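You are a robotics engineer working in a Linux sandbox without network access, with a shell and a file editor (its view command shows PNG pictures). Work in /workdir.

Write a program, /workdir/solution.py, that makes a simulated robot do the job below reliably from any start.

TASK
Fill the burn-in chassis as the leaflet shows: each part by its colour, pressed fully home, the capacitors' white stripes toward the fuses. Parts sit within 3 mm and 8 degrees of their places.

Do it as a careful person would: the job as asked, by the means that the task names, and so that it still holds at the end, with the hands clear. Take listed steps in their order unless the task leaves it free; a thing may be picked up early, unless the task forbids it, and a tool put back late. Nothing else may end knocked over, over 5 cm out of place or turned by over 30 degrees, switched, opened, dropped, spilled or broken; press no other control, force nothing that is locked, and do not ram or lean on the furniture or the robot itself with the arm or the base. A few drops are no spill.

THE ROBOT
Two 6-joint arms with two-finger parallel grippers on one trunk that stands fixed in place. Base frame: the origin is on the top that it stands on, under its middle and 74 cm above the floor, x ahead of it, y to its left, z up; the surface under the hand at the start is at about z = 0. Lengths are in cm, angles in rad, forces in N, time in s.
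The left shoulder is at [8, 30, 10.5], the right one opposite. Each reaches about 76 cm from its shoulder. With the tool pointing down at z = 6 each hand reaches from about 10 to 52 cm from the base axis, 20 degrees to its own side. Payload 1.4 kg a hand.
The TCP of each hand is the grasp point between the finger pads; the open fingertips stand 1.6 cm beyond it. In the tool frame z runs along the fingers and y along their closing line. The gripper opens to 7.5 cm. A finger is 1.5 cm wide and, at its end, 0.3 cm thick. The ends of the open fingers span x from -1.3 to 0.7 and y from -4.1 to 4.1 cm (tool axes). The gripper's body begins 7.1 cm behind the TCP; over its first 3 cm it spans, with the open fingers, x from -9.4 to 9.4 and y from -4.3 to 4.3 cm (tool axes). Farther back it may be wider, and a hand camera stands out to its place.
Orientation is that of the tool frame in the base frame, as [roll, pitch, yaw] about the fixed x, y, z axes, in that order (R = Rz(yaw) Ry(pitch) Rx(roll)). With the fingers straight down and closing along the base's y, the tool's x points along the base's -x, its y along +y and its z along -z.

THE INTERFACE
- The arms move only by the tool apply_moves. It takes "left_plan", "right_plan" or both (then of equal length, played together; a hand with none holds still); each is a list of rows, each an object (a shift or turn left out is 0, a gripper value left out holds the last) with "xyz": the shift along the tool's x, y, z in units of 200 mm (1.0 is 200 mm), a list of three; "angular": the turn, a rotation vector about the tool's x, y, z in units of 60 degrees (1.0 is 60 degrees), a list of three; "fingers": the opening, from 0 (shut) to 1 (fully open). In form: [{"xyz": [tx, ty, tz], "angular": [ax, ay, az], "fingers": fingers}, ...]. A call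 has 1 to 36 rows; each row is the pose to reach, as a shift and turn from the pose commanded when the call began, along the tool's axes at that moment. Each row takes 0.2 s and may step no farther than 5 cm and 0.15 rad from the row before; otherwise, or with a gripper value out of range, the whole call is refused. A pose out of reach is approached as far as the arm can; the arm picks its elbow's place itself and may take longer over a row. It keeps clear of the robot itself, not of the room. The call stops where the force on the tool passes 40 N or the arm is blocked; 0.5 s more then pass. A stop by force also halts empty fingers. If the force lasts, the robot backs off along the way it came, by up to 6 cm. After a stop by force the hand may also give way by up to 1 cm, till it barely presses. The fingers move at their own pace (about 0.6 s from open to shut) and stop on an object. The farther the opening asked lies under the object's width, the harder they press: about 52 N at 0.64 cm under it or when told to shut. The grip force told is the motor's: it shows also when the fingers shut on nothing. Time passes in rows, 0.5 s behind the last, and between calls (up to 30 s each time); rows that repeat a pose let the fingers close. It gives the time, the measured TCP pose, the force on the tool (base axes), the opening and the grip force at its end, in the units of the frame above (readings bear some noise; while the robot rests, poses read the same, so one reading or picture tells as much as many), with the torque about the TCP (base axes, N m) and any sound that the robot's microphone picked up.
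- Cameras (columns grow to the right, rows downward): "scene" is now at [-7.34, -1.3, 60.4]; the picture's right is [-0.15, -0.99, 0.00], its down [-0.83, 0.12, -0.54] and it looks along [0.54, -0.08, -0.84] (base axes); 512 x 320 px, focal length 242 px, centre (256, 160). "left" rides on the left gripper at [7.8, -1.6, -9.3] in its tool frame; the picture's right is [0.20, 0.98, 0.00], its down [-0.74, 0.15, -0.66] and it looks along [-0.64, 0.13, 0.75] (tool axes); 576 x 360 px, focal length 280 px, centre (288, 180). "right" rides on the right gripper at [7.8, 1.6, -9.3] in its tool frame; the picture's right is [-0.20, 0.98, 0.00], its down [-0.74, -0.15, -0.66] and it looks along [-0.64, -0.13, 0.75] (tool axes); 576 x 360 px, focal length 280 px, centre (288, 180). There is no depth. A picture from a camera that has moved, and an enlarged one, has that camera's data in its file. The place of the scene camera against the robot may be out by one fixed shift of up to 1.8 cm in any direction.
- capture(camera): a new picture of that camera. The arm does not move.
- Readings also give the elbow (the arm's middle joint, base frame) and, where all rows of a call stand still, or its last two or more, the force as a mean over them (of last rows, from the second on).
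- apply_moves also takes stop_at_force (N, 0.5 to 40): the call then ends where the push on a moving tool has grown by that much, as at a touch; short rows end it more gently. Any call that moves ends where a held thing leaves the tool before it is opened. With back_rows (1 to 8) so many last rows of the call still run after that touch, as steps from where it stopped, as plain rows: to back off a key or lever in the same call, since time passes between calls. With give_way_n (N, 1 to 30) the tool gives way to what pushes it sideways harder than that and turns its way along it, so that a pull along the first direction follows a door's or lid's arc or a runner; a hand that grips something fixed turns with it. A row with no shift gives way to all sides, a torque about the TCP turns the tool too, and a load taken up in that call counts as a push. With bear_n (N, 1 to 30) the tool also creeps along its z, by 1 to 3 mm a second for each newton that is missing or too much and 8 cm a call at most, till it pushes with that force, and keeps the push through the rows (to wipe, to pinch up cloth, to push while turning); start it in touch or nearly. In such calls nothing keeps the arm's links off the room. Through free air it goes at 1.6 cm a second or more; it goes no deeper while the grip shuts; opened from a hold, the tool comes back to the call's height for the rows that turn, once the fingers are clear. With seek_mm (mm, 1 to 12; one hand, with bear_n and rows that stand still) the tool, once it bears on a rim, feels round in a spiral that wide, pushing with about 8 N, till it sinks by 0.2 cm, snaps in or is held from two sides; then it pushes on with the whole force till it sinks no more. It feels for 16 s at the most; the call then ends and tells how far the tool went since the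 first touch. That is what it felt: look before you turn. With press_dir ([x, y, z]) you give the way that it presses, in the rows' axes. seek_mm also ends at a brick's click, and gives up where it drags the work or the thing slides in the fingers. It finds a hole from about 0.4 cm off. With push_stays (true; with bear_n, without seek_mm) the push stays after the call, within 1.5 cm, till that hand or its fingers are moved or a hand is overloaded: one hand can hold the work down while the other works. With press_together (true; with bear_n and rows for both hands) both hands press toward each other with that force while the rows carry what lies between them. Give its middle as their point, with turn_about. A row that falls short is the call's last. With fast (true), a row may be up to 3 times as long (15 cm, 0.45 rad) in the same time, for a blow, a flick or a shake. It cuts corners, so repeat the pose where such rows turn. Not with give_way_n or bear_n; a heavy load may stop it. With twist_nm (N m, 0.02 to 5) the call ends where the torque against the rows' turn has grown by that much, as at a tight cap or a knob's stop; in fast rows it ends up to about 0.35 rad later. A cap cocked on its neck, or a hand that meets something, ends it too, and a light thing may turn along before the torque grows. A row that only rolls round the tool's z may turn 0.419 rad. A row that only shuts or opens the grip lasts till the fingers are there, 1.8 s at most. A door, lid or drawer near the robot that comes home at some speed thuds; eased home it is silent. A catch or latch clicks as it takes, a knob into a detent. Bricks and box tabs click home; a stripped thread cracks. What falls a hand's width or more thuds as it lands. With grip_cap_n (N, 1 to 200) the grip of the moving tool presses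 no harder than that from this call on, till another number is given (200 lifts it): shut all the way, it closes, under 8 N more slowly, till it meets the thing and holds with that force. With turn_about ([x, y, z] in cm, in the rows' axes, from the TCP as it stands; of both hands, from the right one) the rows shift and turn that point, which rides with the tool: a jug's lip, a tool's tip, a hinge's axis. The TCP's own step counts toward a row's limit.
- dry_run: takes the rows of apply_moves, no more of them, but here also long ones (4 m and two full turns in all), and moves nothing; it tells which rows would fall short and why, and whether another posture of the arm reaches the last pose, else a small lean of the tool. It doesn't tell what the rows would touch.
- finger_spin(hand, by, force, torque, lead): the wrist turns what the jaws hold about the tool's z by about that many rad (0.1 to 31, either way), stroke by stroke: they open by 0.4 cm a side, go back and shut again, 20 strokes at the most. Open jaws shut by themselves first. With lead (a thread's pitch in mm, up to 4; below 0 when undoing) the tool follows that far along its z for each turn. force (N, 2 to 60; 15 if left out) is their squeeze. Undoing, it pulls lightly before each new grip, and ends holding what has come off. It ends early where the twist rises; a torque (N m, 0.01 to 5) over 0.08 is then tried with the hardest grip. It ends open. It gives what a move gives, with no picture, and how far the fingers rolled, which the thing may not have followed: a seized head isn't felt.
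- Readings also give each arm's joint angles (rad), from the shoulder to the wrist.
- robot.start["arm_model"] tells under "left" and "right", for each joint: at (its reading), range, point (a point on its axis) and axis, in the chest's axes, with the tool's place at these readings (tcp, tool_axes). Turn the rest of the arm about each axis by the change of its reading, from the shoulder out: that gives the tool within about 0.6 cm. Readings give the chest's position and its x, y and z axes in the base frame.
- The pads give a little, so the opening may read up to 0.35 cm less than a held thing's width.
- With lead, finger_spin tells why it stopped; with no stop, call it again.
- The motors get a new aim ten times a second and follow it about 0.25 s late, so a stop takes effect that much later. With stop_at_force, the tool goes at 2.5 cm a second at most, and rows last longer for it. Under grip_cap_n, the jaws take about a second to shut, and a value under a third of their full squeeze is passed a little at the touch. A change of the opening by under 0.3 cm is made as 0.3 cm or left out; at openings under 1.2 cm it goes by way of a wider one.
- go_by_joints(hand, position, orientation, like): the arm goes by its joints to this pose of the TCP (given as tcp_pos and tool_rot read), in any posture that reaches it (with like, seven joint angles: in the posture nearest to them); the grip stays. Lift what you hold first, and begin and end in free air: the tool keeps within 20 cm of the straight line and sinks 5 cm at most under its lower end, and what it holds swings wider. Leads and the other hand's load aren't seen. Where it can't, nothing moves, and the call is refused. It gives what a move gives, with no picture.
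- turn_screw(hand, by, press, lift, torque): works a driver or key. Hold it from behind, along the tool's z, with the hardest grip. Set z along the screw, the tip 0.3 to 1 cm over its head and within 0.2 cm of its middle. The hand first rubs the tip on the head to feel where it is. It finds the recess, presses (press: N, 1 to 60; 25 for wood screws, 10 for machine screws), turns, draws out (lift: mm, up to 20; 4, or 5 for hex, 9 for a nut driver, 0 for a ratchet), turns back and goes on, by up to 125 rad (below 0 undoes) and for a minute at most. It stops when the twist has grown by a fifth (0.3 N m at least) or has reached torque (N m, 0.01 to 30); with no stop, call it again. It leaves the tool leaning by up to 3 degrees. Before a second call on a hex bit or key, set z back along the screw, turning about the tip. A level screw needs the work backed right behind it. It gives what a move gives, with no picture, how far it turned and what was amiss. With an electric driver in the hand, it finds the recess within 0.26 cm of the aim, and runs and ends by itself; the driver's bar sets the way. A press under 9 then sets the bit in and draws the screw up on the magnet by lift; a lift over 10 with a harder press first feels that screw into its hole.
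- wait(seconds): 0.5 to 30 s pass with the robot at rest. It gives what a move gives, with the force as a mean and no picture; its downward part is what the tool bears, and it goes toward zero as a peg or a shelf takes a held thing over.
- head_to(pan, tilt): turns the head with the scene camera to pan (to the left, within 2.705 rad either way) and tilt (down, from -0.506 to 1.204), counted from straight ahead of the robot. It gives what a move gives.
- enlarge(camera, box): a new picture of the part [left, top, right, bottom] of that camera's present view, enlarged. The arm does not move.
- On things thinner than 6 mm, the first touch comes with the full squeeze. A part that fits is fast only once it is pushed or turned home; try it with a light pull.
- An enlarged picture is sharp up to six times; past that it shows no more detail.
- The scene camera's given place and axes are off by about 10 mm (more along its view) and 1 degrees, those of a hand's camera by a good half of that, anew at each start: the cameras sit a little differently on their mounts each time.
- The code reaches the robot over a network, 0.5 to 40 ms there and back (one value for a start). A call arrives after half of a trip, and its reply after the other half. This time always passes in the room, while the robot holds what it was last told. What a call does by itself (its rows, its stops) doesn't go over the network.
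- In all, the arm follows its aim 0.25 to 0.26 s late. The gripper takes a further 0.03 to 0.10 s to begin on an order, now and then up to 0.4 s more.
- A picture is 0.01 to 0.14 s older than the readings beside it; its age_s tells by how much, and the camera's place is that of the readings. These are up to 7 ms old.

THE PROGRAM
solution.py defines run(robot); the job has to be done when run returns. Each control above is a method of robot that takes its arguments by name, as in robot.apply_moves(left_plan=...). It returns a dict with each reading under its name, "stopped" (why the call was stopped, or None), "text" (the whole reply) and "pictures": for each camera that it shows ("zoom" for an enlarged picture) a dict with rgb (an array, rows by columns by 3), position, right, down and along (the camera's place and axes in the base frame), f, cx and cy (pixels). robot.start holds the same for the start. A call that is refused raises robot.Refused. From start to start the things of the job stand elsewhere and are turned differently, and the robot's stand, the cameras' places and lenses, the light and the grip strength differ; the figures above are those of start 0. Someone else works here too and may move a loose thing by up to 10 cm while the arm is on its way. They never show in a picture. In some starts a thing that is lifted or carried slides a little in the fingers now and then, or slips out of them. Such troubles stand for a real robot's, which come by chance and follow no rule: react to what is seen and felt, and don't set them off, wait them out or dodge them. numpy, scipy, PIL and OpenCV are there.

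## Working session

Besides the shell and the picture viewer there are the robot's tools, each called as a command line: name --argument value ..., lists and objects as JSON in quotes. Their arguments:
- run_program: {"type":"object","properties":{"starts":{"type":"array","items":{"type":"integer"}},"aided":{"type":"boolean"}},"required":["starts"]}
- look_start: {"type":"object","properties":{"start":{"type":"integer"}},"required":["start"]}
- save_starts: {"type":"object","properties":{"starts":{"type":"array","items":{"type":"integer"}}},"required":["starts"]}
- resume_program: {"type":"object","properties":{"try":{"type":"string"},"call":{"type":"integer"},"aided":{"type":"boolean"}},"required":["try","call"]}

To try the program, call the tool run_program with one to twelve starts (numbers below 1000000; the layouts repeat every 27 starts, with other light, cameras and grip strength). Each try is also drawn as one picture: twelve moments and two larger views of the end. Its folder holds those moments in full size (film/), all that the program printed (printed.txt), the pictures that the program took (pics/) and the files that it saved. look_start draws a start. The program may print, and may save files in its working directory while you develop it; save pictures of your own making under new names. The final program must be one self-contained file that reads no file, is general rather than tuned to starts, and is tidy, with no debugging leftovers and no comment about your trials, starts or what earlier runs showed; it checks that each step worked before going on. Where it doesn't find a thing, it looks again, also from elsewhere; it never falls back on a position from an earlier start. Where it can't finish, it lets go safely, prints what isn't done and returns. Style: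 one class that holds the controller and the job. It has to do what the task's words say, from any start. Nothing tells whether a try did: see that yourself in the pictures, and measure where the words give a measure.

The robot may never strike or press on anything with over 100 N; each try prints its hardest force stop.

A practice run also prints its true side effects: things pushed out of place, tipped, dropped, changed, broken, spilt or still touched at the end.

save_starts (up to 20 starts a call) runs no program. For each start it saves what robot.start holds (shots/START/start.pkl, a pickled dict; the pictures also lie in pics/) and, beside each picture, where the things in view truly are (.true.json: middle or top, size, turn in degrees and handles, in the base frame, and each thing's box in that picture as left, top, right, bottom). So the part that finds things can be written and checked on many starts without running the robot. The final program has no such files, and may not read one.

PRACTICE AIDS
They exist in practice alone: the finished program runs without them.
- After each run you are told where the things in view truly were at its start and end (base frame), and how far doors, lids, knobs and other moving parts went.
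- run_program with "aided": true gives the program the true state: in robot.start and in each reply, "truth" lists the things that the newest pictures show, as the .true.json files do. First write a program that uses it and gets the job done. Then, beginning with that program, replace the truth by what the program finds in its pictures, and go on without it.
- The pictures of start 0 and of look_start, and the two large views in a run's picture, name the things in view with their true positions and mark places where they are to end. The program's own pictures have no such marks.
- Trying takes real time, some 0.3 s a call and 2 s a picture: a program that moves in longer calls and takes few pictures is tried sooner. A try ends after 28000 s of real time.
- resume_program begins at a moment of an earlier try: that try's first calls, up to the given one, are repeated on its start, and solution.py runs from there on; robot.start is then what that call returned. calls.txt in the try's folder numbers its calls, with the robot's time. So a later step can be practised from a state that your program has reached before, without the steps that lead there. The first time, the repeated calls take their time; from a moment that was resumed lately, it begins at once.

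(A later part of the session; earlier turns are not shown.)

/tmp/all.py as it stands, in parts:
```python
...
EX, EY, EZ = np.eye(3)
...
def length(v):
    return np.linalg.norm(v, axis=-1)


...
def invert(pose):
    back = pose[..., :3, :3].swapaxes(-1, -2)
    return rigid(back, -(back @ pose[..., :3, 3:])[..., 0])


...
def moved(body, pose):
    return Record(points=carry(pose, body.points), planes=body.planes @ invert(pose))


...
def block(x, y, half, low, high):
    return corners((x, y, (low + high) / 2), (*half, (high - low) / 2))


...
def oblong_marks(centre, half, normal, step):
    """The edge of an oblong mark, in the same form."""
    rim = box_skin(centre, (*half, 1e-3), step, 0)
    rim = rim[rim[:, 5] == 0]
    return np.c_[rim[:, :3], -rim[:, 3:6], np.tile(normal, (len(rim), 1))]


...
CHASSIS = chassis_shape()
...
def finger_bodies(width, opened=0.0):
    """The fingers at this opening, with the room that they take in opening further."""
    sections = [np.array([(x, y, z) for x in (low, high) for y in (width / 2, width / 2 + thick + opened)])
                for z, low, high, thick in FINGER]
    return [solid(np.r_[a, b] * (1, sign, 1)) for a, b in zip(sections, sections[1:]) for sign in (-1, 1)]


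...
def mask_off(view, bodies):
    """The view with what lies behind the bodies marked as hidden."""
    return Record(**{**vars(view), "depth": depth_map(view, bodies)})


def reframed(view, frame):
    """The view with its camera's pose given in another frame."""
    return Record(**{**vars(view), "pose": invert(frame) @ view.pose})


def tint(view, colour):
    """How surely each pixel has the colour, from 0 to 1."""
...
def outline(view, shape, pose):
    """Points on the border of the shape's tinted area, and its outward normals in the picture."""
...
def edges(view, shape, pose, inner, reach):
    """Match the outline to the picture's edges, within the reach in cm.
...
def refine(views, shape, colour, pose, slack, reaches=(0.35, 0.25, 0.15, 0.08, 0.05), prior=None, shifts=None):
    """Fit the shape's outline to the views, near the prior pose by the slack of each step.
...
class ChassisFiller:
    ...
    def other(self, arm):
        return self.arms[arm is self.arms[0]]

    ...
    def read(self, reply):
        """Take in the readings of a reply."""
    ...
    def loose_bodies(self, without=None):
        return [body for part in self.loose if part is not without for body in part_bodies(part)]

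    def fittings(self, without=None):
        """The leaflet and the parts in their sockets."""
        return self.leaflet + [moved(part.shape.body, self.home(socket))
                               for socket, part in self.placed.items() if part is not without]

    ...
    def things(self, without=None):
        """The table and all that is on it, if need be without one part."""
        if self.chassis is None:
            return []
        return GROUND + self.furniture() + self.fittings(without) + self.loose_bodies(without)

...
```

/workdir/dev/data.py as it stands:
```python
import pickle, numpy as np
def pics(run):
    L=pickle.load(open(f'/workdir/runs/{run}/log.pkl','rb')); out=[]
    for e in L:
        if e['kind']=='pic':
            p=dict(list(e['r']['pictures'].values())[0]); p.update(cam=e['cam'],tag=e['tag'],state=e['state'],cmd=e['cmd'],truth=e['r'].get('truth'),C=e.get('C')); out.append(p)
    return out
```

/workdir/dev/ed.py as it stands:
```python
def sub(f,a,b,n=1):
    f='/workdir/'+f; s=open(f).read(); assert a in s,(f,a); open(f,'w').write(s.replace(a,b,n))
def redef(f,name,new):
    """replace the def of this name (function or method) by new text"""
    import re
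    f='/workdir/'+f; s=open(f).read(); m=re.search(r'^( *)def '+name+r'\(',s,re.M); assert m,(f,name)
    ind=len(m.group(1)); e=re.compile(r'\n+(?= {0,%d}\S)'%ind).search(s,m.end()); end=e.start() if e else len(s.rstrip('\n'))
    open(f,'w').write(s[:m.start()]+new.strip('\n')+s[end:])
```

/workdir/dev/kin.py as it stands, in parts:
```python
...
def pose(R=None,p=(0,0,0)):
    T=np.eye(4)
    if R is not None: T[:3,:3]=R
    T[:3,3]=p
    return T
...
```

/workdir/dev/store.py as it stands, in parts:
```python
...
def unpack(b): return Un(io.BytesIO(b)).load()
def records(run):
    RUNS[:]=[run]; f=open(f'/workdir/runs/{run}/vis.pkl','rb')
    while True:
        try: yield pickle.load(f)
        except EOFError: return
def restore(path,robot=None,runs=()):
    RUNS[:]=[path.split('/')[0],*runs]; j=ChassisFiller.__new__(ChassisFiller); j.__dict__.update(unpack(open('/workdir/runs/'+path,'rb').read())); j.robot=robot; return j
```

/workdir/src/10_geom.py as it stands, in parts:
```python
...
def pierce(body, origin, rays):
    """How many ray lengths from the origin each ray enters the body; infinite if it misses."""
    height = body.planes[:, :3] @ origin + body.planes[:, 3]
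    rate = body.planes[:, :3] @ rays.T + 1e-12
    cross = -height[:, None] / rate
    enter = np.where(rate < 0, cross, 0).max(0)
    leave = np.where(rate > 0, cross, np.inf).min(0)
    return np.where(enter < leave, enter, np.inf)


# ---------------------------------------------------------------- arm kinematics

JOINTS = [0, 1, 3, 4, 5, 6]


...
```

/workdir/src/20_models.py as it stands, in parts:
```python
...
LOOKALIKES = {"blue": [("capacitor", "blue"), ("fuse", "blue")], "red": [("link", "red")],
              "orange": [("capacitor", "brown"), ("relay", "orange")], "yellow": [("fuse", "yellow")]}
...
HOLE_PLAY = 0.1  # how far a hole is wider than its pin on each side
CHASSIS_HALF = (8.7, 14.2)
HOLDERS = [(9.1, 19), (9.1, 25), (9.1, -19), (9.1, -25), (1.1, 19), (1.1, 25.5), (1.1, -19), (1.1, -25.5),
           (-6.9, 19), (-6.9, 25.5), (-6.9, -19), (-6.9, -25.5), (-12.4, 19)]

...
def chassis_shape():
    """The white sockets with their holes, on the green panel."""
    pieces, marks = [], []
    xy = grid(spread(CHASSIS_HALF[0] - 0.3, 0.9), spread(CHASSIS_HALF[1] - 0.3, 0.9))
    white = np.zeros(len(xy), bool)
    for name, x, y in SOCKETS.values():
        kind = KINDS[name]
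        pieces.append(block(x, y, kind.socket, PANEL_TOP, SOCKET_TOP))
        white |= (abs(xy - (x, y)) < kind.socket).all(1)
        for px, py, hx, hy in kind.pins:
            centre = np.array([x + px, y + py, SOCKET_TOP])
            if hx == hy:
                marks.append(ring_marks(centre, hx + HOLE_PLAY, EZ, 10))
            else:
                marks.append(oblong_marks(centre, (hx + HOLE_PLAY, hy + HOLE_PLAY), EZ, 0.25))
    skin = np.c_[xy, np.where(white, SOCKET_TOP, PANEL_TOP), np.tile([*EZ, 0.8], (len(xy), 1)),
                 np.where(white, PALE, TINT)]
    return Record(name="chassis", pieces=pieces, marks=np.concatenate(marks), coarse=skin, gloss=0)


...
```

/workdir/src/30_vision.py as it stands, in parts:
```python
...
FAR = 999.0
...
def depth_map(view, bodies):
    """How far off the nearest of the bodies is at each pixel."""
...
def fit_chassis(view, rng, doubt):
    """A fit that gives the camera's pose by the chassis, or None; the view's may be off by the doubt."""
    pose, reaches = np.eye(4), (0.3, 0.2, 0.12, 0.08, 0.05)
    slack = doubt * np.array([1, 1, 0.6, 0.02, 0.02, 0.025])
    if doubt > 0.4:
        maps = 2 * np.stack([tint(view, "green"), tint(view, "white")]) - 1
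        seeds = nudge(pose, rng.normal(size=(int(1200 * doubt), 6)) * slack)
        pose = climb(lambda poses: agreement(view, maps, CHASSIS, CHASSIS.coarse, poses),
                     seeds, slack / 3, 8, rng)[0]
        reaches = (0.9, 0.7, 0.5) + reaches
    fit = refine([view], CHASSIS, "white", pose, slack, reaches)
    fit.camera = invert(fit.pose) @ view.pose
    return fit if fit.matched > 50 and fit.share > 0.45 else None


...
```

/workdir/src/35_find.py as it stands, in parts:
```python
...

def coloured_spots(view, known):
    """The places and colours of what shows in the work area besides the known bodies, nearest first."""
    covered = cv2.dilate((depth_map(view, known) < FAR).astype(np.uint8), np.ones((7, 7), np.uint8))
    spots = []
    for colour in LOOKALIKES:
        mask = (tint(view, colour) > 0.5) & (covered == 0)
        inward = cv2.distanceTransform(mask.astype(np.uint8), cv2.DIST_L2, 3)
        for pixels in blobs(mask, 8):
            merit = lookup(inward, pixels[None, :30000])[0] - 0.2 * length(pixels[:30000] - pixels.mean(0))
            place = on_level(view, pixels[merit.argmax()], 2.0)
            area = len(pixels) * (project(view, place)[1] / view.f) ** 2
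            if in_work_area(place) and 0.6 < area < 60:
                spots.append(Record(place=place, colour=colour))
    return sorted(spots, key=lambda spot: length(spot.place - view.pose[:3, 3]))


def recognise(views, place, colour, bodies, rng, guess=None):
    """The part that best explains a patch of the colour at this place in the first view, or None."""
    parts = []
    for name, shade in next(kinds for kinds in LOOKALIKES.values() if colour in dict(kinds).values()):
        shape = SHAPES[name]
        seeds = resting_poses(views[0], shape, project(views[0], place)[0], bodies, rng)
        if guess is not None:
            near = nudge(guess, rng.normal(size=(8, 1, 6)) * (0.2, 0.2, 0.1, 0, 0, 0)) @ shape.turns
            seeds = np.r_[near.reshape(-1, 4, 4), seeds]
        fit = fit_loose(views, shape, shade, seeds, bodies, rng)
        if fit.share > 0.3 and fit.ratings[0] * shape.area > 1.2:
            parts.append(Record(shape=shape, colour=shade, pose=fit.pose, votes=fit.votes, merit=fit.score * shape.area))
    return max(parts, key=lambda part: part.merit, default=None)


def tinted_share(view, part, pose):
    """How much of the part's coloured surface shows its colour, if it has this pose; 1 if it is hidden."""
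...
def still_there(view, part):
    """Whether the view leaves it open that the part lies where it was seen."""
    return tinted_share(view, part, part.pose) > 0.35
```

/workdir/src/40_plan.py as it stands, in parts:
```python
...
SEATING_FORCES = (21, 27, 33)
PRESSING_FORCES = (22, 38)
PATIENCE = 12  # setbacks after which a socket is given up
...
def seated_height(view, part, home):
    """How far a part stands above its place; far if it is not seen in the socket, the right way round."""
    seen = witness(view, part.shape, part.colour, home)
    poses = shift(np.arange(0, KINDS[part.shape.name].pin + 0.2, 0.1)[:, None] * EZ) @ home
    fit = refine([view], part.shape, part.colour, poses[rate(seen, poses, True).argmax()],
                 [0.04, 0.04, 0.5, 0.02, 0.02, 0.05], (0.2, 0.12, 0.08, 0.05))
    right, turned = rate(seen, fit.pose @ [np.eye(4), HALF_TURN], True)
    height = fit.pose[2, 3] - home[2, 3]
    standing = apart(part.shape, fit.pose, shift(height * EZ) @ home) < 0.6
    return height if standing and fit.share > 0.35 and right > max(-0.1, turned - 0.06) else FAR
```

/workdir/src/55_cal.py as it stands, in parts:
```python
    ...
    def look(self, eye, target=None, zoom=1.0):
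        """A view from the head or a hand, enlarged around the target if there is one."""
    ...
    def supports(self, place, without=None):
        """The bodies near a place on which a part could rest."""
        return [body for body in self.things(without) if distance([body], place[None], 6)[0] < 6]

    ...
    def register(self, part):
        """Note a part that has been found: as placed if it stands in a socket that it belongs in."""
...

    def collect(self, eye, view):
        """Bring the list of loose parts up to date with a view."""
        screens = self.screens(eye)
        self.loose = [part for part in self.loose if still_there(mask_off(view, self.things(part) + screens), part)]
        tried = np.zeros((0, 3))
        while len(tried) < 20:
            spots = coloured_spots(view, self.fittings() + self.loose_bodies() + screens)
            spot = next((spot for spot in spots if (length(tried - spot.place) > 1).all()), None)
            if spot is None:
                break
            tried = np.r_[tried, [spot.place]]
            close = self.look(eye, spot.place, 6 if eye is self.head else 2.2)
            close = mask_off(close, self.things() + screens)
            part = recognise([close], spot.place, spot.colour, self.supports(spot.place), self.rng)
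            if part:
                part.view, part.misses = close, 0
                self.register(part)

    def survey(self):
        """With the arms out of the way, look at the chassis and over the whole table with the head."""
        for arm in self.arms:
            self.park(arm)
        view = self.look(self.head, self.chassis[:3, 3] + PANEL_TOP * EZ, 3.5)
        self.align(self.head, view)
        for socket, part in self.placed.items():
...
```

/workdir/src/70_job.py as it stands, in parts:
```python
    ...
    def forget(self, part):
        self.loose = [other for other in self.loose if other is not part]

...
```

```bash
cd /workdir && cat src/70_job.py src/90_run.py; cat dev/trace.py dev/full.py dev/harness.py
```

```text
    # ------------------------------------------------------------ picking up and passing on

    def forget(self, part):
        self.loose = [other for other in self.loose if other is not part]

    def locate(self, arm, part):
        """Bring the record of a loose part up to date by the hand's camera."""
        place = part.pose[:3, 3]
        view = mask_off(self.look(arm, place, 2), self.things(part) + self.screens(arm))
        found = recognise([view, part.view], place, part.colour, self.supports(place, part), self.rng, part.pose)
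        if found is None or length(found.pose[:3, 3] - place) > (2 if found.shape is part.shape else 1):
            self.forget(part)
            raise RuntimeError("a part is no longer where it was")
        vars(part).update(vars(found))

    def stand_off(self, arm, tool, back):
        """The angles that keep the tool so far back from a pose, or as far as the arm can."""
        angles, margins = self.solve(arm, tool @ shift(np.linspace(-back, -3, 8)[:, None] * EZ))
        return angles[np.argmax(margins > 0.03)]

    def close_on(self, arm, part, tool):
        """Slide the open fingers over a part, from just in front of it, and shut them."""
        self.glide(arm, tool, 0.6)
        self.steer(arm, tool, GRASP_TOLERANCE, 1)
        miss = gap(np.eye(4), invert(tool) @ self.tool(arm))
        if (abs(miss[:3]) > 0.45).any():
            raise RuntimeError("the fingers did not get round the part")
        grip = squared(part.shape, invert(self.tool(arm)) @ part.pose)
        self.set_fingers(arm, 0)
        if abs(arm.width + PAD_GIVE - grip_widths(part.shape, grip)) > 0.4:
            raise RuntimeError("the fingers did not close on the part")
        return Record(**{**vars(part), "pose": grip})

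    def check_grip(self, arm):
        """Look whether the part is between the fingers, and how it sits there."""
        part = arm.held
        view = self.look(arm, (self.tool(arm) @ part.pose)[:3, 3], 1.8)
        view.pose = arm.mount
        fit = fit_held(mask_off(view, finger_bodies(arm.width)), part, arm.width, self.rng)
        if fit.shown < 0.2 or fit.share < 0.45:
            raise RuntimeError("the part is not seen in the fingers")
        part.pose = fit.pose

    def lift(self, arm, height):
        """Raise the held part straight up, pulling harder while it sticks."""
        goal = shift(height * EZ) @ self.tool(arm)
        self.glide(arm, goal, 0.5)
        for force in (8, 16, 24, 32):
            if goal[2, 3] - self.tool(arm)[2, 3] < height / 2:
                return
            self.press(arm, arm.held.pose[:3, 3], -force)
        raise RuntimeError("the part is stuck")

    def pick(self, plan):
        """Look at the part from close by, take hold of it and lift it."""
        arm, part = plan.arm, plan.part
        kind = part.shape, part.colour
        self.park(self.other(arm))
        for _ in range(3):
            looked = plan.tool
            self.travel(arm, self.stand_off(arm, looked, entry(part.shape, plan.grip) + 3), plan.opening + 1)
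            self.locate(arm, part)
            plan = self.plan_pick([arm], [part], plan.socket, looked)
            if plan is None or part.shape is not kind[0] or part.colour != kind[1]:
                raise RuntimeError("the part does not lie as it seemed to")
            if length(gap(looked, plan.tool) * (1, 1, 1, 4, 4, 4)) < 2.5:
                break
        else:
            raise RuntimeError("the part looks different from each side")
        self.set_fingers(arm, plan.opening)
        before = plan.tool @ shift(-(entry(part.shape, plan.grip) + 0.5) * EZ)
        self.glide(arm, before)
        self.steer(arm, before, GRASP_TOLERANCE)
        bodies = self.things(part) + self.screens(arm)
        if not still_there(mask_off(self.look(arm, part.pose[:3, 3], 1.6), bodies), part):
            self.forget(part)
            raise RuntimeError("a part is no longer where it was")
        arm.held = self.close_on(arm, part, plan.tool)
        self.forget(part)
        self.lift(arm, 2.5)
        self.check_grip(arm)

    def find_offered(self, taker, pose):
        """The pose of the part in the other hand, by this hand's camera."""
        giver = self.other(taker)
        part, view = giver.held, self.look(taker, pose[:3, 3], 1.8)
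        own = [moved(body, self.tool(taker)) for body in finger_bodies(taker.width)]
        for _ in range(2):
            hand = [moved(body, pose @ invert(part.pose)) for body in hand_bodies(giver.width, [giver.side])]
            fit = fit_offered(mask_off(view, own + hand), part, pose, self.rng)
            pose = fit.pose
        if fit.matched < 15 or fit.share < 0.3:
            raise RuntimeError("the part is not seen in the other hand")
        part.votes = part.votes + fit.votes
        return pose

    def hand_over(self, giver, costs):
        """Pass the part to the other hand, by the cheapest of its grips that can be had."""
        taker, shape = self.other(giver), giver.held.shape
        self.park(taker)
        holding, grip = self.plan_meeting(giver, costs)
        self.travel(giver, holding)
        self.check_grip(giver)
        if hand_room(shape, giver.held.pose[None], grip[None])[0, 0] < 0.1:
            raise RuntimeError("the part has slid in the fingers")
        pose = self.tool(giver) @ giver.held.pose
        self.travel(taker, self.stand_off(taker, pose @ invert(grip), 7), grip_widths(shape, grip) + 1.0)
        for back in (2.0, 0.4):
            pose = self.find_offered(taker, pose)
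            before = pose @ invert(grip) @ shift(-(entry(shape, grip) + back) * EZ)
            self.glide(taker, before)
        self.steer(taker, before, GRASP_TOLERANCE)
        offered = Record(**{**vars(giver.held), "pose": pose})
        taker.held, giver.held = self.close_on(taker, offered, pose @ invert(grip)), None
        self.release(giver, -self.tool(giver)[:3, 2] * BACK_OFF)
        self.check_grip(taker)
        self.park(giver)

    def release(self, arm, way):
        """Open the fingers a little and take them away."""
        arm.held = None
        self.relax(arm)
        self.set_fingers(arm, arm.width + 0.8)
        self.glide(arm, shift(way) @ self.tool(arm), 0.7)

    def put_down(self, arm):
        """Lay the held part down on a free place, as flat as the grip allows."""
        part, bodies = arm.held, self.obstacles(arm)
        places = self.rng.uniform((-24, -30, 0), (12, 30, 0), (3000, 3))
        inward = -distance([solid(block(*BOARD.centre, BOARD.half, -9, 9))], places)
        places[:, 2] = BOARD_TOP * (inward > 0)
        places = places[(distance(bodies[len(GROUND):], places + EZ, 6) > 4) & (abs(inward) > 2.5)]
        spins = about(EZ, self.rng.uniform(-np.pi, np.pi, len(places))) @ turn(
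            self.rng.normal(size=places.shape) * 0.5) @ DOWN
        points = np.concatenate([finger_points(arm.width)] + [body.points for body in part_bodies(part)])
        tools = rigid(spins, places + (0.1 - (spins[:, 2] @ points.T).min(1))[:, None] * EZ)
        angles, margins = self.solve(arm, np.array([shift(3 * EZ) @ tools, tools]))
        fine = np.flatnonzero(margins.min(0) > 0.05)
        fine = fine[self.headroom(arm, angles[0, fine], bodies, 4) > 2.8] if len(fine) else fine
        if not len(fine):
            raise RuntimeError("there is no free place for the part")
        middles = (tools[fine] @ part.pose)[:, :3, 3]
        best = fine[np.argmin(middles[:, 2] - places[fine, 2] + 0.03 * length(middles[:, :2]))]
        self.travel(arm, angles[0, best])
        self.glide(arm, tools[best], 0.5)
        self.release(arm, 4 * EZ)

    # ------------------------------------------------------------ seating

    def sight_chassis(self, arm):
        """A view from a hand over the chassis, set in its true place by the sockets."""
        view = self.look(arm)
        if not self.align(arm, view):
            raise RuntimeError("the sockets are not seen")
        return view

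    def sight_pins(self, arm, bias):
        """The true pose of the tool, and that of the pins' tips in its frame."""
        view, part = self.sight_chassis(arm), arm.held
        tool, view.pose = view.pose @ invert(arm.mount), arm.mount
        fit = refine_held(mask_off(view, finger_bodies(arm.width)), part, part.pose)
        if fit.share < 0.6 or apart(part.shape, fit.pose, part.pose) > 0.2:
            self.check_grip(arm)
        else:
            part.pose = fit.pose
        return tool, shift(bias) @ part.pose @ shift(part.shape.tips.mean(0))

    def sinking(self, arm, angles, tips, depth):
        """The step of the shoulder alone that takes the pins so far down."""
        rate = np.diff((self.tool(arm, angles + np.outer((0, 0.01), SHOULDER)) @ tips)[:, 2, 3]) / 0.01
        return -depth / rate * SHOULDER

    def line_up(self, arm, socket, bias):
        """Hold the pins over their holes, so that lowering the arm from its shoulder takes them in."""
        shape = arm.held.shape
        for allowed in np.linspace(0.05, 0.12, 7):
            tool, tips = self.sight_pins(arm, bias)
            touch = self.home(socket) @ shift(shape.half[2] * EZ)
            drift = self.tool(arm) @ invert(tool)
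            height = (tool @ tips)[2, 3] - SOCKET_TOP
            landing = invert(drift) @ self.tool(arm, arm.angles + self.sinking(arm, arm.angles, tips, height)) @ tips
            pins = shape.tips * (1, 1, 0)
            miss = length((carry(landing, pins) - carry(touch, pins))[:, :2]).max()
            if miss < allowed and height < HOVER + 0.5 and landing[2, 2] < -0.997:
                break
            angles, margin = self.solve(arm, drift @ touch @ invert(tips))
            if margin < -0.03:
                raise RuntimeError("the socket is out of reach with this grip")
            goal = self.tool(arm, angles - self.sinking(arm, angles, tips, HOVER)) @ tips
            step = self.best_step(arm, tips, goal, SEAT_TOLERANCE)
            if abs(step).max() < 0.002:
                break
            self.drive(arm, np.linspace(arm.angles, arm.angles + step, 4)[1:])
            self.relax(arm)
        return tips, height

    def sink(self, arm, tips, depth, rows):
        """Lower the pins by so much, from the shoulder alone."""
        step = self.sinking(arm, arm.angles, tips, depth)
        self.drive(arm, np.linspace(arm.angles, arm.angles + step, rows + 1)[1:])

    def enter(self, arm, socket):
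        """Get the pins into their holes."""
        bias = np.zeros(3)
        for _ in range(5):
            tips, height = self.line_up(arm, socket, bias)
            self.sink(arm, tips, height + 0.7, 8)
            self.press(arm, tips[:3, 3], ENTERING_FORCE)
            try:
                tool, tips = self.sight_pins(arm, bias)
                depth = SOCKET_TOP - (tool @ tips)[2, 3]
            except RuntimeError:
                tool, depth = self.tool(arm), 0.0
            if depth > 0.3:
                return
            low = self.tool(arm)[2, 3]
            self.sink(arm, tips, -HOVER, 3)
            self.relax(arm)
            if self.tool(arm)[2, 3] < low + HOVER / 3:
                return  # the holes hold the pins back
            # The pins stood on the socket, which tells how far they are from the camera.
            sight = tips[:3, 3] - arm.mount[:3, 3]
            bias = (bias + sight * depth / (tool[2, :3] @ sight)).clip(-0.25, 0.25)
        raise RuntimeError("the pins do not find their holes")

    def seat(self, arm, socket):
        """Push the held part into the socket and let go of it."""
        part, kind = arm.held, KINDS[arm.held.shape.name]
        self.park(self.other(arm))
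        for height in (2.0, 0.4):
            costs = self.direct_costs(arm, part, part.pose[None], socket)[:, 0]
            if costs.min() >= NEVER:
                raise RuntimeError("the part cannot be seated with this grip")
            part.pose = part.pose @ twins(part.shape)[costs.argmin()]
            tool = shift((kind.pin + HOVER + height) * EZ) @ self.home(socket) @ invert(part.pose)
            self.travel(arm, self.solve(arm, tool)[0])
            if height > 1:
                self.sight_chassis(arm)
                self.check_grip(arm)
        self.anchor(arm)
        self.enter(arm, socket)
        self.press(arm, carry(part.pose, part.shape.tips).mean(0), *SEATING_FORCES)
        part.misses, self.placed[socket] = 0, part
        lowest = carry(self.tool(arm), finger_points(arm.width))[:, 2].min()
        self.release(arm, (SOCKET_TOP + 2 * kind.half[2] + kind.pin + 0.4 - lowest) * EZ)

    def inspect(self, arm, socket):
        """How far the part in the socket stands above its place, and the hand's true pose."""
        view, part = self.sight_chassis(arm), self.placed[socket]
        tool = view.pose @ invert(arm.mount)
        view = mask_off(view, self.fittings(part) + [moved(body, tool) for body in finger_bodies(arm.width)])
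        height = seated_height(view, part, self.home(socket))
        if height == FAR:
            del self.placed[socket]
            raise RuntimeError("the part does not stand in its socket")
        part.view, part.pose = view, shift(height * EZ) @ self.home(socket)
        return height, tool

    def press_home(self, socket):
        """Press the part in the socket home with the shut fingertips, and look whether it is."""
        part = self.placed[socket]
        plan = min((self.plan_press(arm, socket) for arm in self.arms), key=lambda plan: plan.cost)
        arm, part.misses = plan.arm, part.misses + 1
        if plan.cost >= NEVER:
            raise RuntimeError("no hand can press on the part")
        self.park(self.other(arm))
        grip = invert(plan.tool) @ self.home(socket)
        self.travel(arm, plan.raised, 0)
        height, tool = self.inspect(arm, socket)
        for allowed in (0.18, 0.25):
            goal = self.tool(arm) @ invert(tool) @ self.home(socket) @ invert(grip)
            over = shift((height + 0.4) * EZ) @ goal
            self.glide(arm, over, 0.5)
            self.steer(arm, over, GRASP_TOLERANCE)
            self.glide(arm, shift(-0.2 * EZ) @ goal, 0.25)
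            self.press(arm, plan.point, *PRESSING_FORCES)
            self.glide(arm, shift(1.5 * EZ) @ goal, 0.5)
            height, tool = self.inspect(arm, socket)
            if height < allowed:
                return self.done.add(socket)
        if part.misses > 1:
            self.loose.append(self.placed.pop(socket))
        raise RuntimeError("the part does not go home")

    # ------------------------------------------------------------ the job

    def deliver(self, arm, socket):
        """Pass the held part from hand to hand until it can be seated, and seat it."""
        for _ in range(5):
            part, grip = arm.held, arm.held.pose[None]
            onward = self.indirect_costs(arm, part, grip, socket)[0]
            if self.direct_costs(arm, part, grip, socket).min() < min(onward.min(), NEVER):
                return self.seat(arm, socket)
            self.hand_over(arm, onward)
            arm = self.other(arm)
        raise RuntimeError("no grip was found that seats the part")

    def on_chassis(self, part):
        return (abs((invert(self.chassis) @ part.pose)[:2, 3]) < CHASSIS_HALF).all()

    def search(self, socket):
        """Plan how to fetch a part for the socket; where that fails, look again, from ever more places."""
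        stops = [None, None] + [part.pose[:3, 3] for part in self.loose if part.colour == self.wanted[socket]]
        for i, place in enumerate(stops + list(TOUR)):
            if i == 1:
                self.survey()
            if place is not None:
                self.look_closer(place)
            if socket in self.placed:
                return None
            spares = [part for part in self.loose if self.belongs(part, socket)]
            strays = [part for part in spares if self.on_chassis(part) and part.misses < 3]
            plan = self.plan_pick(self.arms, strays, socket) or self.plan_pick(self.arms, spares, socket)
            if plan:
                return plan
        return None

    def look_closer(self, place):
        """Look at a place on the table with a hand's camera."""
        for arm in sorted(self.arms, key=lambda arm: arm.side * place[1]):
            self.park(self.other(arm))
            sights = self.sights(arm, place, 18, 28, 3.5)
            if len(sights):
                self.travel(arm, sights[np.argmin(length(sights - arm.angles))])
                self.loose = [part for part in self.loose if length(part.pose[:3, 3] - place) > 1]
                return self.collect(arm, self.look(arm))

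    def back_off(self, arm):
        """Get a hand into free air: parked if it is empty, else where its camera sees the part well."""
        if arm.width < 0.6:
            arm.held = None
        elif arm.held is None and arm.opening < 0.5:
            self.set_fingers(arm, arm.width + 0.8)
        cramped = self.headroom(arm, arm.angles[None], self.obstacles(arm), arm.width)[0] < 1.5
        if arm.held is None:
            if cramped:
                self.glide(arm, self.tool(arm) @ shift(-3.5 * EZ), 0.5)
            return self.park(arm)
        if cramped:
            self.lift(arm, 2.5)
        sights = self.sights(arm, np.array([-12, -10 * arm.side, 0]), 22, 30, 3)
        if len(sights):
            self.travel(arm, sights[np.argmin(length(sights - arm.angles))])

    def attempt(self, step, *arguments):
        """Take a step; gives whether it went without a setback."""
        try:
            step(*arguments)
        except (RuntimeError, self.robot.Refused) as setback:
            print("Setback:", setback)
            return False
        return True

    def holder(self):
        return next((arm for arm in self.arms if arm.held), None)

    def recover(self):
        """After a setback, free both hands, and look round unless the part is still held."""
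        for arm in sorted(self.arms, key=lambda arm: arm.held is not None):
            self.attempt(self.back_off, arm)
        if self.holder() is None:
            self.attempt(self.survey)

    def advance(self, socket):
        """Do what comes next for the socket: fetch a part, bring the one that is held, or press it home."""
        if self.holder():
            self.check_grip(self.holder())
            self.deliver(self.holder(), socket)
        elif socket not in self.placed:
            plan = self.search(socket)
            if plan:
                plan.part.misses += 1
                self.pick(plan)
                self.deliver(plan.arm, socket)
            elif socket not in self.placed:
                self.setbacks[socket] += 3
                raise RuntimeError(f"no part for {socket} is found within reach")
        self.press_home(socket)

    def next_socket(self):
        """The socket to work on: one of the first step that is not done, or None."""
        left = [socket for socket in SOCKETS if socket not in self.done and self.setbacks[socket] < PATIENCE]
        return min(left, default=None, key=lambda socket: (
            list(KINDS).index(SOCKETS[socket][0]), socket not in self.placed, self.setbacks[socket] // 4))

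    def fill(self):
        """Fill the sockets in the order of the leaflet's steps."""
        while (socket := self.next_socket()) is not None:
            for _ in range(4):
                if self.attempt(self.advance, socket):
                    break
                self.setbacks[socket] += 1
                self.recover()
                if self.holder() is None:
                    break
            if self.holder():
                self.attempt(self.put_down, self.holder())
                self.recover()
            if self.holder():
                return

    def prepare(self):
        """Find the chassis, the leaflet and the parts, and learn where the hands truly are."""
        for arm in self.arms:
            self.anchor(arm)
        for arm in self.arms:
            self.park(arm)
        self.find_chassis()
        self.read_leaflet()
        self.survey()
        for arm in self.arms:
            self.find_mount(arm)
            self.calibrate(arm)
            self.park(arm)

    def work(self):
        """Do the job, look it over, and leave with the hands empty and clear."""
        if self.attempt(self.prepare):
            self.fill()
            self.attempt(self.survey)
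            self.fill()
        for arm in self.arms:
            if arm.held:
                self.attempt(self.put_down, arm)
            self.attempt(self.park, arm)
        missing = [socket for socket in SOCKETS if socket not in self.done]
        print("Not done: " + ", ".join(missing) if missing else "All parts are home.")


def run(robot):
    ChassisFiller(robot).work()


# ---- dev tracing of the whole job
def gd(g): return 'lean%4.0f roll%4.0f at %s'%(np.degrees(np.arctan2(g[0,2],g[2,2])),np.degrees(np.arctan2(g[1,0],g[1,1])),g[:3,3])
def truth_of(part,pose,j):
    if not SPY.truth: return ''
    org=j.__dict__.get('_org')
    c=[t for t in SPY.truth if part.colour in t['name'] and part.shape.name in t['name']]
    if not c or org is None: return ''
    k=KINDS[part.shape.name]; mid=carry(pose,[[0,0,k.pin/2]])[0]+org
    P=np.array([t['centre'] for t in c],float); return 'err %s'%(mid-P[length(P-mid).argmin()])
def trace(j,keep=False):
    C=ChassisFiller; G=globals()
    def wrap(name,pre=None,post=None):
        f=getattr(C,name)
        def g(self,*a,**k):
            if pre: pre(*a,**k)
            r=f(self,*a,**k)
            if post: post(r,*a,**k)
            return r
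        setattr(C,name,g)
    def wrapf(name,post):
        f=G[name]
        def g(*a,**k):
            r=f(*a,**k); post(r,*a,**k); return r
        G[name]=g
    def record(name):
        f=G[name]
        def g(*a,**k):
            args=pack([x for x in a if not isinstance(x,np.random.Generator)]); r=f(*a,**k)
            out=r.pose if hasattr(r,'pose') else r
            note(name,args=args,out=out,truth=SPY.truth,org=j.__dict__.get('_org'),tools=[j.tool(x) for x in j.arms],widths=[x.width for x in j.arms]); return r
        G[name]=g
    for name in ('fit_held','fit_offered','recognise','seated_height'): record(name)
    def org():
        c=invert(j.stand)[:2,3]; cand=np.array([(37.5,-6),(37.5,-11),(37.5,-16),(32.5,-21),(32.5,-11),(32.5,-16),(32.5,-6),(37.5,-21)]); j._org=np.r_[cand[length(cand-c).argmin()],0]
    wrap('find_chassis',post=lambda r:org())
    wrap('prepare',post=lambda r:say('prepared',[(p.colour[:3],p.shape.name[:3],'%.2f'%(p.merit/p.shape.area)) for p in j.loose]))
    wrap('survey',post=lambda r:say('survey',len(j.loose)))
    wrap('look_closer',pre=lambda p:say('look_closer',p))
    def ck(tag):
        j._c=j.__dict__.get('_c',0)+1; dump(j,f's{SPY.n}.pkl'); return tag
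    wrap('pick',pre=lambda p:say(ck('PICK'),p.socket,p.arm.name,p.part.colour,p.part.pose[:3,3],'cost %.2f onward %.2f'%(p.cost,p.onward),gd(p.grip),'tilt %.0f open %.1f'%(np.degrees(np.arccos(-p.tool[2,2])),p.opening)))
    wrap('locate',post=lambda r,arm,p:say('  located',p.colour,p.shape.name,p.pose[:3,3],p.pose[:3,2],'m %.2f'%(p.merit/p.shape.area),truth_of(p,p.pose,j)))
    wrap('close_on',post=lambda r,arm,p,tool:say('  closed',arm.name,'w %.2f'%arm.width,gd(r.pose),'miss',gap(np.eye(4),invert(tool)@j.tool(arm))[:3]))
    wrapf('fit_held',lambda r,view,p,w,rng:say('  held',gd(r.pose),'score %.2f share %.2f shown %.2f moved %.2f'%(r.score,r.share,r.shown,apart(p.shape,r.pose,p.pose))))
    wrap('check_grip',post=lambda r,arm:(lambda t:t and say('      ',t))(truth_of(arm.held,j.tool(arm)@arm.held.pose,j)))
    wrap('hand_over',pre=lambda g,c:say(ck('PASS'),g.name,'cost %.2f'%c.min()))
    wrap('plan_meeting',post=lambda r,g,c:say('  meeting',r[0],gd(r[1]),'room %.2f'%hand_room(g.held.shape,g.held.pose[None],r[1][None])[0,0]))
    wrap('find_offered',post=lambda r,t,p:say('  offered',gap(p,r)*[1,1,1,57,57,57]))
    wrap('seat',pre=lambda arm,s:say(ck('SEAT'),s,arm.name,gd(arm.held.pose)))
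    def pins(r,arm,bias):
        P=r[0]@r[1]; s=min(SOCKETS,key=lambda s:length(P[:2,3]-j.home(s)[:2,3])); T=j.home(s)@shift(arm.held.shape.half[2]*EZ)
        say('    pins',gap(T,P)*[10,10,10,57,57,57],'grip',arm.held.pose[:3,3],truth_of(arm.held,r[0]@shift(bias)@arm.held.pose,j))
    wrap('sight_pins',post=pins)
    wrap('press',pre=lambda arm,p,*f:say('  press',f))
    wrap('relax',pre=lambda arm:abs(arm.force[2])>9 and say('      F',arm.force))
    wrap('press_home',pre=lambda s:say(ck('PRESS'),s),post=lambda r,s:say('DONE',s,truth_of(j.placed[s],j.home(s),j)))
    def insp(r,arm,s):
        p=j.placed[s]; say('  proud %.2f'%r[0],arm.name,'tilt %.0f'%np.degrees(np.arccos(-r[1][2,2])),'drift',gap(r[1],j.tool(arm))[:3],truth_of(p,j.home(s),j))
    wrap('inspect',post=insp)
    wrap('put_down',pre=lambda arm:say(ck('PUT'),arm.name))
    wrap('recover',pre=lambda:ck('REC'))
    A=C.align; FC=G['fit_chassis']; L=[]
    def fc(view,rng,doubt):
        r=FC(view,rng,doubt); L.append((doubt,)+((int(r.matched),round(float(r.share),2)) if r else ())); return r
    G['fit_chassis']=fc
    def align(self,eye,view):
        L.clear(); c=self.chassis; p=view.pose; r=A(self,eye,view)
        if len(L)>1 or c is not self.chassis or not r: say('    align',eye.name,L,gap(np.eye(4),self.chassis)[[0,1,5]]*[1,1,57],[(t['centre'],t['yaw']) for t in SPY.truth or [] if 'chassis' in t['name']])
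        note('align',view=view,prior=p,chassis=c,after=self.chassis,fits=list(L),eye=eye.name,truth=SPY.truth,org=j.__dict__.get('_org')); return r
    C.align=align
    G['print']=lambda *a:say('**',*a)
def run(robot):
    j=make(robot); trace(j); SPY.limit=LIMIT
    guard(j,j.work)
LIMIT=1300


# ---- dev harness
import time,traceback,sys,os,copy,builtins
np.set_printoptions(suppress=True,linewidth=220,precision=2)
OUT=open('out.txt','w'); VIS=open('vis.pkl','wb')
class Halt(BaseException): pass
class Spy:
    def __init__(s,r): s._r=r; s.start=r.start; s.Refused=r.Refused; s.n=0; s.limit=10**6; s.last=r.start; s.t=r.start.get('time_s',0); s.truth=r.start.get('truth')
    def __getattr__(s,k):
        f=getattr(s._r,k)
        def g(**kw):
            if s.n>=s.limit: raise Halt()
            r=f(**kw); s.n+=1; s.last=r; s.t=r.get('time_s',s.t); s.truth=r.get('truth') or s.truth
            if r.get('stopped') or 'reach' in r['text'] or 'would' in r['text'] or 'sound' in r['text']: say('  !!',k,r.get('stopped'),[l[:150] for l in r['text'].split('\n') if 'row' in l and not r.get('stopped') or 'sound' in l])
            return r
        return g
SPY=None
def say(*a): builtins.print(f'[{SPY.n:4d} {SPY.t:6.1f}]',*a,file=OUT,flush=True)
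def make_view(picture,pose,gains):
    v=_make_view(picture,pose,gains); v.n=SPY.n; v.gains=gains; return v
def make(robot,state=None,runs=()):
    global SPY
    SPY=Spy(robot)
    if state is None: return ChassisFiller(SPY)
    j=restore(state,SPY,runs); SPY.n=j.__dict__.pop('_n'); return j
def dump(j,name): open(name,'wb').write(pack({k:v for k,v in j.__dict__.items() if k!='robot'}|{'_n':SPY.n,'tables':{}}))
def note(kind,**k): pickle.dump((kind,SPY.n,pack(k)),VIS); VIS.flush()
def guard(j,f):
    try: f()
    except Halt: say('HALT')
    except Exception: say(traceback.format_exc()[-1200:])
    say('cpu %.0f'%time.process_time()); dump(j,'end.pkl')
```

```bash
cd /workdir && cat dev/t30.py dev/t32.py dev/lib.py dev/ed.py dev/sm.py; ls runs | tail -20
```

```text
exec(open('/workdir/dev/lib.py').read())
ims=[];lab=[]
for run in sys.argv[1:]:
    cks=sorted(int(f.split('/s')[-1][:-4]) for f in glob.glob(f'/workdir/runs/{run}/s*.pkl'))
    bad=[int(l[1:5]) for l in open(f'/workdir/runs/{run}/out.txt') if 'sockets are not' in l]; last=-99
    for kind,n,b in list(records(run)):
        if kind=='align' and n in bad:
            if n-last<12: continue
            last=n; r=unpack(b); j=restore(f'{run}/s{n}.pkl'); arm=j.arms[r['eye']=='right']; view=r['view']; view.pose=r['prior']
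            m=reframed(mask_off(view,j.fittings()+j.loose_bodies()+j.screens(arm)),j.chassis)
            f=refine([m],CHASSIS,'white',np.eye(4),.3*np.array([1, 1, 0.6, 0.02, 0.02, 0.025]),(0.3, 0.2, 0.12, 0.08, 0.05))
            ims.append(overlay(m,CHASSIS,f.pose)); lab.append(f'{run[9:]}@{n} {r["eye"]} {f.matched} {f.share:.2f}')
mont(ims[:12],4,470,labels=lab[:12])
exec(open('/workdir/dev/lib.py').read())
def first(run): return restore(f'{run}/s%d.pkl'%min(int(f.split('/s')[-1][:-4]) for f in glob.glob(f'/workdir/runs/{run}/s*.pkl')))
for d in sorted(glob.glob(f'/workdir/runs/{sys.argv[1]}*')):
    run=d.split('/')[-1]; j=first(run); allp=list(j.loose); print(run,len(allp))
    for k,name in enumerate(KINDS):
        j.loose=[p for p in allp if list(KINDS).index(p.shape.name)>=k]
        j.placed={s:Record(shape=SHAPES[v[0]]) for s,v in SOCKETS.items() if list(KINDS).index(v[0])<k}
        for p in [p for p in j.loose if p.shape.name==name]:
            best=None
            for arm in j.arms:
                o=j.pick_options(arm,p)
                if o and (best is None or o.costs[0]<best[0]): best=(o.costs[0],arm.name[0],o.grips[0],o.slacks[0])
            if best is None or best[0]>1.4:
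                s='NONE'
                if best: s='%.1f %s %s slack %.1f room %.2f'%(best[0],best[1],gd(best[2]),best[3],finger_room(p.shape,best[2][None],(p.pose@invert(best[2]))[None],j.furniture()+j.fittings(),best[3])[0])
                print('  ',p.colour[:3],name[:3],p.pose[:3,3].round(1),p.pose[:3,2].round(1),'m%.2f'%(p.merit/p.shape.area),s)
import glob,sys,pickle,time
sys.path.insert(0,'/workdir/dev')
open('/tmp/all.py','w').write(''.join(open(_f).read() for _f in sorted(glob.glob('/workdir/src/*.py')))); exec(compile(open('/tmp/all.py').read(),'/tmp/all.py','exec'))
from data import pics
from mont import mont
np.set_printoptions(suppress=True,linewidth=200,precision=2)
def overlay(view,shape,pose,img=None,col=(255,0,255),k=1):
    if img is None: img=cv2.resize((view.rgb[...,::-1]*255).clip(0,255).astype(np.uint8),None,fx=k,fy=k,interpolation=cv2.INTER_CUBIC)
    P,n=outline(view,shape,pose); uv,z=project(view,P)
    if len(uv):
        vis=z<lookup(view.depth,uv[None])[0]+.3
        for p,v in zip((uv+.5)*k-.5,vis): cv2.circle(img,tuple(int(x) for x in (p*8).round()),6,col if v else (120,120,120),-1,cv2.LINE_AA,3)
    if shape.name!='chassis':
        kd=KINDS[shape.name]
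        for x,y,_,_ in kd.pins:
            a=(project(view,carry(pose,[[x,y,kd.half[2]],[x,y,kd.half[2]+kd.pin]]))[0]+.5)*k-.5; cv2.line(img,*[tuple(int(t) for t in (p*8).round()) for p in a],(0,255,0),1,cv2.LINE_AA,3)
    return img
def wire(view,bodies,img,k=1,col=(0,255,255)):
    for b in bodies:
        P=b.points; on=np.abs(P@b.planes[:,:3].T+b.planes[:,3])<2e-3
        for i in range(len(P)):
            for j in range(i):
                if (on[i]&on[j]).sum()>=2:
                    uv,z=project(view,P[[i,j]])
                    if z.min()>1: cv2.line(img,*[tuple(int(t) for t in ((p+.5)*k-.5).round().clip(-9999,9999)) for p in uv],col,1,cv2.LINE_AA)
    return img
def readT(s,h): return rigid(Rotation.from_euler('xyz',s[h+'_tool_rot']).as_matrix(),s[h+'_tcp_pos'])
def bgr(p,k=1): return cv2.resize(p['rgb'][...,::-1].copy(),None,fx=k,fy=k,interpolation=cv2.INTER_CUBIC)
def load(path,robot=None):
    j=ChassisFiller.__new__(ChassisFiller); j.__dict__.update(pickle.load(open('/workdir/runs/'+path,'rb'))); j.robot=robot; return j
import json
from mont import picfile
def oldview(run,n,pose,gains):
    f=picfile(run,n); p=json.load(open(f[:-4]+'.json')); p['rgb']=cv2.imread(f)[...,::-1]
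    if 'f' not in p: print(p.keys())
    return make_view(p,pose,gains)
def G(lean,roll,at): return rigid(about(EY,np.radians(lean))@about(EZ,np.radians(roll)),at)
def gd(g): return 'lean%4.0f roll%4.0f at %s'%(np.degrees(np.arctan2(g[0,2],g[2,2])),np.degrees(np.arctan2(g[1,0],g[1,1])),g[:3,3])
exec(open('/workdir/dev/store.py').read())
def sub(f,a,b,n=1):
    f='/workdir/'+f; s=open(f).read(); assert a in s,(f,a); open(f,'w').write(s.replace(a,b,n))
def redef(f,name,new):
    """replace the def of this name (function or method) by new text"""
    import re
    f='/workdir/'+f; s=open(f).read(); m=re.search(r'^( *)def '+name+r'\(',s,re.M); assert m,(f,name)
    ind=len(m.group(1)); e=re.compile(r'\n+(?= {0,%d}\S)'%ind).search(s,m.end()); end=e.start() if e else len(s.rstrip('\n'))
    open(f,'w').write(s[:m.start()]+new.strip('\n')+s[end:])
# summary of traced runs: python3 dev/sm.py 031 [-v]
import sys,glob,re,collections
for d in sorted(glob.glob(f'/workdir/runs/{sys.argv[1]}*'),key=lambda d:int(d.split('start')[1])):
    L=open(d+'/out.txt').read().split('\n'); c=collections.Counter(w for l in L for w in ('PICK','PASS','SEAT','PRESS','DONE','PUT','look_closer') if '] '+w in l)
    print('==',d.split('/')[-1],dict(c),L[-2][:40])
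    for l in L:
        n=l[1:5].strip(); t=' '.join(l[14:].split())
        m=re.search(r'DONE \w+ err \[(.*)\]',l)
        if '**' in l or '!!' in l or 'HALT' in l or not l.startswith('[') and l or (m and max(abs(float(x)) for x in m.group(1).split()[2:])>.11): print('  ',n,t.replace('** Setback: ','').replace('apply_moves ','')[:110])
028_start16
029_start0
029_start16
030_start16
031_start13
031_start16
031_start23
031_start25
031_start27
031_start3
031_start5
031_start8
032_start13
033_start13
034_start13
034_start23
034_start25
034_start3
034_start5
034_start8
```

```bash
cd /workdir && cat > dev/t35.py <<'EOF'
exec(open('/workdir/dev/lib.py').read())
V=[]
for run in ('031_start27','031_start5','031_start16','031_start8'):
    cks=sorted(int(f.split('/s')[-1][:-4]) for f in glob.glob(f'/workdir/runs/{run}/s*.pkl'))
    R=[(n,b) for kind,n,b in records(run) if kind=='align' and n>cks[0]]
    for n,b in R[:60:4]:
        r=unpack(b)
        if r['eye']=='scene' or not r['fits'] or len(r['fits'][-1])<2 or r['fits'][-1][1]<150: continue
        v=r['view']; j=restore(f'{run}/s{max(c for c in cks if c<=n)}.pkl')
        arm=j.arms[r['eye']=='right']; tool=v.pose@invert(arm.mount)
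        V.append(reframed(mask_off(v,j.fittings()+[moved(b,tool) for b in finger_bodies(2.5)]),r['after']))
print(len(V))
for z in (3.45,3.55,3.65,3.75,3.85):
    sh=Record(name='chassis',pieces=CHASSIS.pieces[:0]+[block(0,0,(.01,.01),4.1,4.11)],marks=oblong_marks((0.09,0,z),(8.3,13.81),EZ,0.4),gloss=0); out=[]
    for v in V:
        f=refine([v],CHASSIS,'white',np.eye(4),.3*np.array([1,1,.6,.02,.02,.025]),(0.3,0.2,0.12,0.08,0.05))
        sh.pieces=CHASSIS.pieces; P0=len(outline(v,Record(**{**vars(sh),'marks':sh.marks[:0]}),f.pose)[0])
        G_=globals(); o=outline
        G_['outline']=lambda *a:tuple(x[P0:] for x in o(*a))
        rows,miss,cl=edges(v,sh,f.pose,tint(v,'white'),0.25); G_['outline']=o
        out+=list(np.c_[miss/length(rows[:,:3]),miss][cl>.3])
    out=np.array(out); print(z,len(out),'median %.3f mad %.3f within1.5px %.2f'%(np.median(out[:,0]),np.median(abs(out[:,0])),np.mean(abs(out[:,1])<1.5)))
EOF
python3 dev/t35.py
```

```text
46
3.45 1523 median -0.049 mad 0.049 within1.5px 0.81
3.55 1516 median -0.012 mad 0.014 within1.5px 1.00
3.65 1520 median 0.035 mad 0.040 within1.5px 1.00
3.75 1521 median 0.079 mad 0.082 within1.5px 0.52
3.85 1515 median 0.120 mad 0.124 within1.5px 0.30
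```

```bash
cd /workdir && cp -r src /tmp/src_ctx8 && cat > /tmp/e1.py <<'EOF'
exec(open('/workdir/dev/ed.py').read())
# 1 panel border
sub('src/20_models.py',"CHASSIS_HALF = (8.7, 14.2)\n","CHASSIS_HALF = (8.7, 14.2)\nPANEL = Record(centre=(0.09, 0, 3.57), half=(8.3, 13.81))  # the green within the chassis' white rim\n")
sub('src/20_models.py',"    pieces, marks = [], []\n    xy = grid","    pieces, marks = [], [oblong_marks(PANEL.centre, PANEL.half, EZ, 0.5)]\n    xy = grid")
sub('src/30_vision.py',"return fit if fit.matched > 50 and fit.share > 0.45 else None","return fit if fit.share > 0.45 and fit.matched * fit.share > 30 else None")
# 2 seated checks
sub('src/35_find.py','''    return tinted_share(view, part, part.pose) > 0.35''','''    if tinted_share(view, part, part.pose) > 0.35:
        return True
    fit = refine([view], part.shape, part.colour, part.pose, np.repeat((0.05, 0.02), 3), (0.15, 0.08, 0.05))
    return fit.share > 0.6 and tinted_share(view, part, fit.pose) > 0.1''')
sub('src/40_plan.py',"right > max(-0.1, turned - 0.06)","right > max(-0.25, turned - 0.06)")
sub('src/40_plan.py',"PRESSING_FORCES = (22, 38)","PRESSING_FORCES = (22, 36)")
# 3 phantoms
sub('src/35_find.py','''def coloured_spots(''','''def lookalikes(colour):
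    """The kinds and colours of the parts that may pass for one of this colour."""
    return next(kinds for kinds in LOOKALIKES.values() if colour in dict(kinds).values())


def coloured_spots(''')
sub('src/35_find.py',"    for name, shade in next(kinds for kinds in LOOKALIKES.values() if colour in dict(kinds).values()):","    for name, shade in lookalikes(colour):")
redef('src/55_cal.py','collect','''
    def collect(self, eye, view):
        """Bring the list of loose parts up to date with a view."""
        screens = self.screens(eye)
        self.loose = [part for part in self.loose if still_there(mask_off(view, self.things(part) + screens), part)]
        older, tried = list(self.loose), np.zeros((0, 3))
        while len(tried) < 20:
            spots = coloured_spots(view, self.fittings() + self.loose_bodies() + screens)
            spot = next((spot for spot in spots if (length(tried - spot.place) > 1).all()), None)
            if spot is None:
                break
            beside = [length(part.pose[:3, 3] - spot.place) < 3 and lookalikes(part.colour) == lookalikes(spot.colour)
                      for part in older]
            if any(beside):  # the colour shows past the outline of a known part, which is then fitted anew
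                self.forget(older.pop(np.argmax(beside)))
                continue
            tried = np.r_[tried, [spot.place]]
            close = mask_off(self.look(eye, spot.place, 6 if eye is self.head else 2.2), self.things() + screens)
            close.depth[depth_map(close, self.loose_bodies()) < FAR] = 0
            part = recognise([close], spot.place, spot.colour, self.supports(spot.place), self.rng)
            if part:
                part.view, part.misses = close, 0
                self.register(part)
''')
sub('src/70_job.py','''        place = part.pose[:3, 3]
        view = mask_off(self.look(arm, place, 2)''','''        place = part.pose[:3, 3]
        self.loose = [other for other in self.loose if other is part or other.colour != part.colour
                      or length(other.pose[:3, 3] - place) > 2]
        view = mask_off(self.look(arm, place, 2)''')
# 5 sight lines
sub('src/10_geom.py','''    return np.where(enter < leave, enter, np.inf)
''','''    return np.where(enter < leave, enter, np.inf)


def hidden_share(bodies, eyes, points):
    """How many of the points the bodies hide from each of the eyes, from 0 to 1."""
    return np.mean([np.min([pierce(body, point, eyes - point) for body in bodies], 0) < 1 for point in points], 0)
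''')
EOF
python3 /tmp/e1.py && sed -n '/def pick_options/,/def plan_pick/p' src/60_plan.py | head -5
```

```text
    def pick_options(self, arm, part):
        """The best ways for the arm to take hold of a loose part, with the slack of the open fingers."""
        shape, loose = part.shape, self.loose_bodies(part)
        walls = self.furniture() + self.fittings() + self.frame(arm)
        grips = pick_grips(shape)
```

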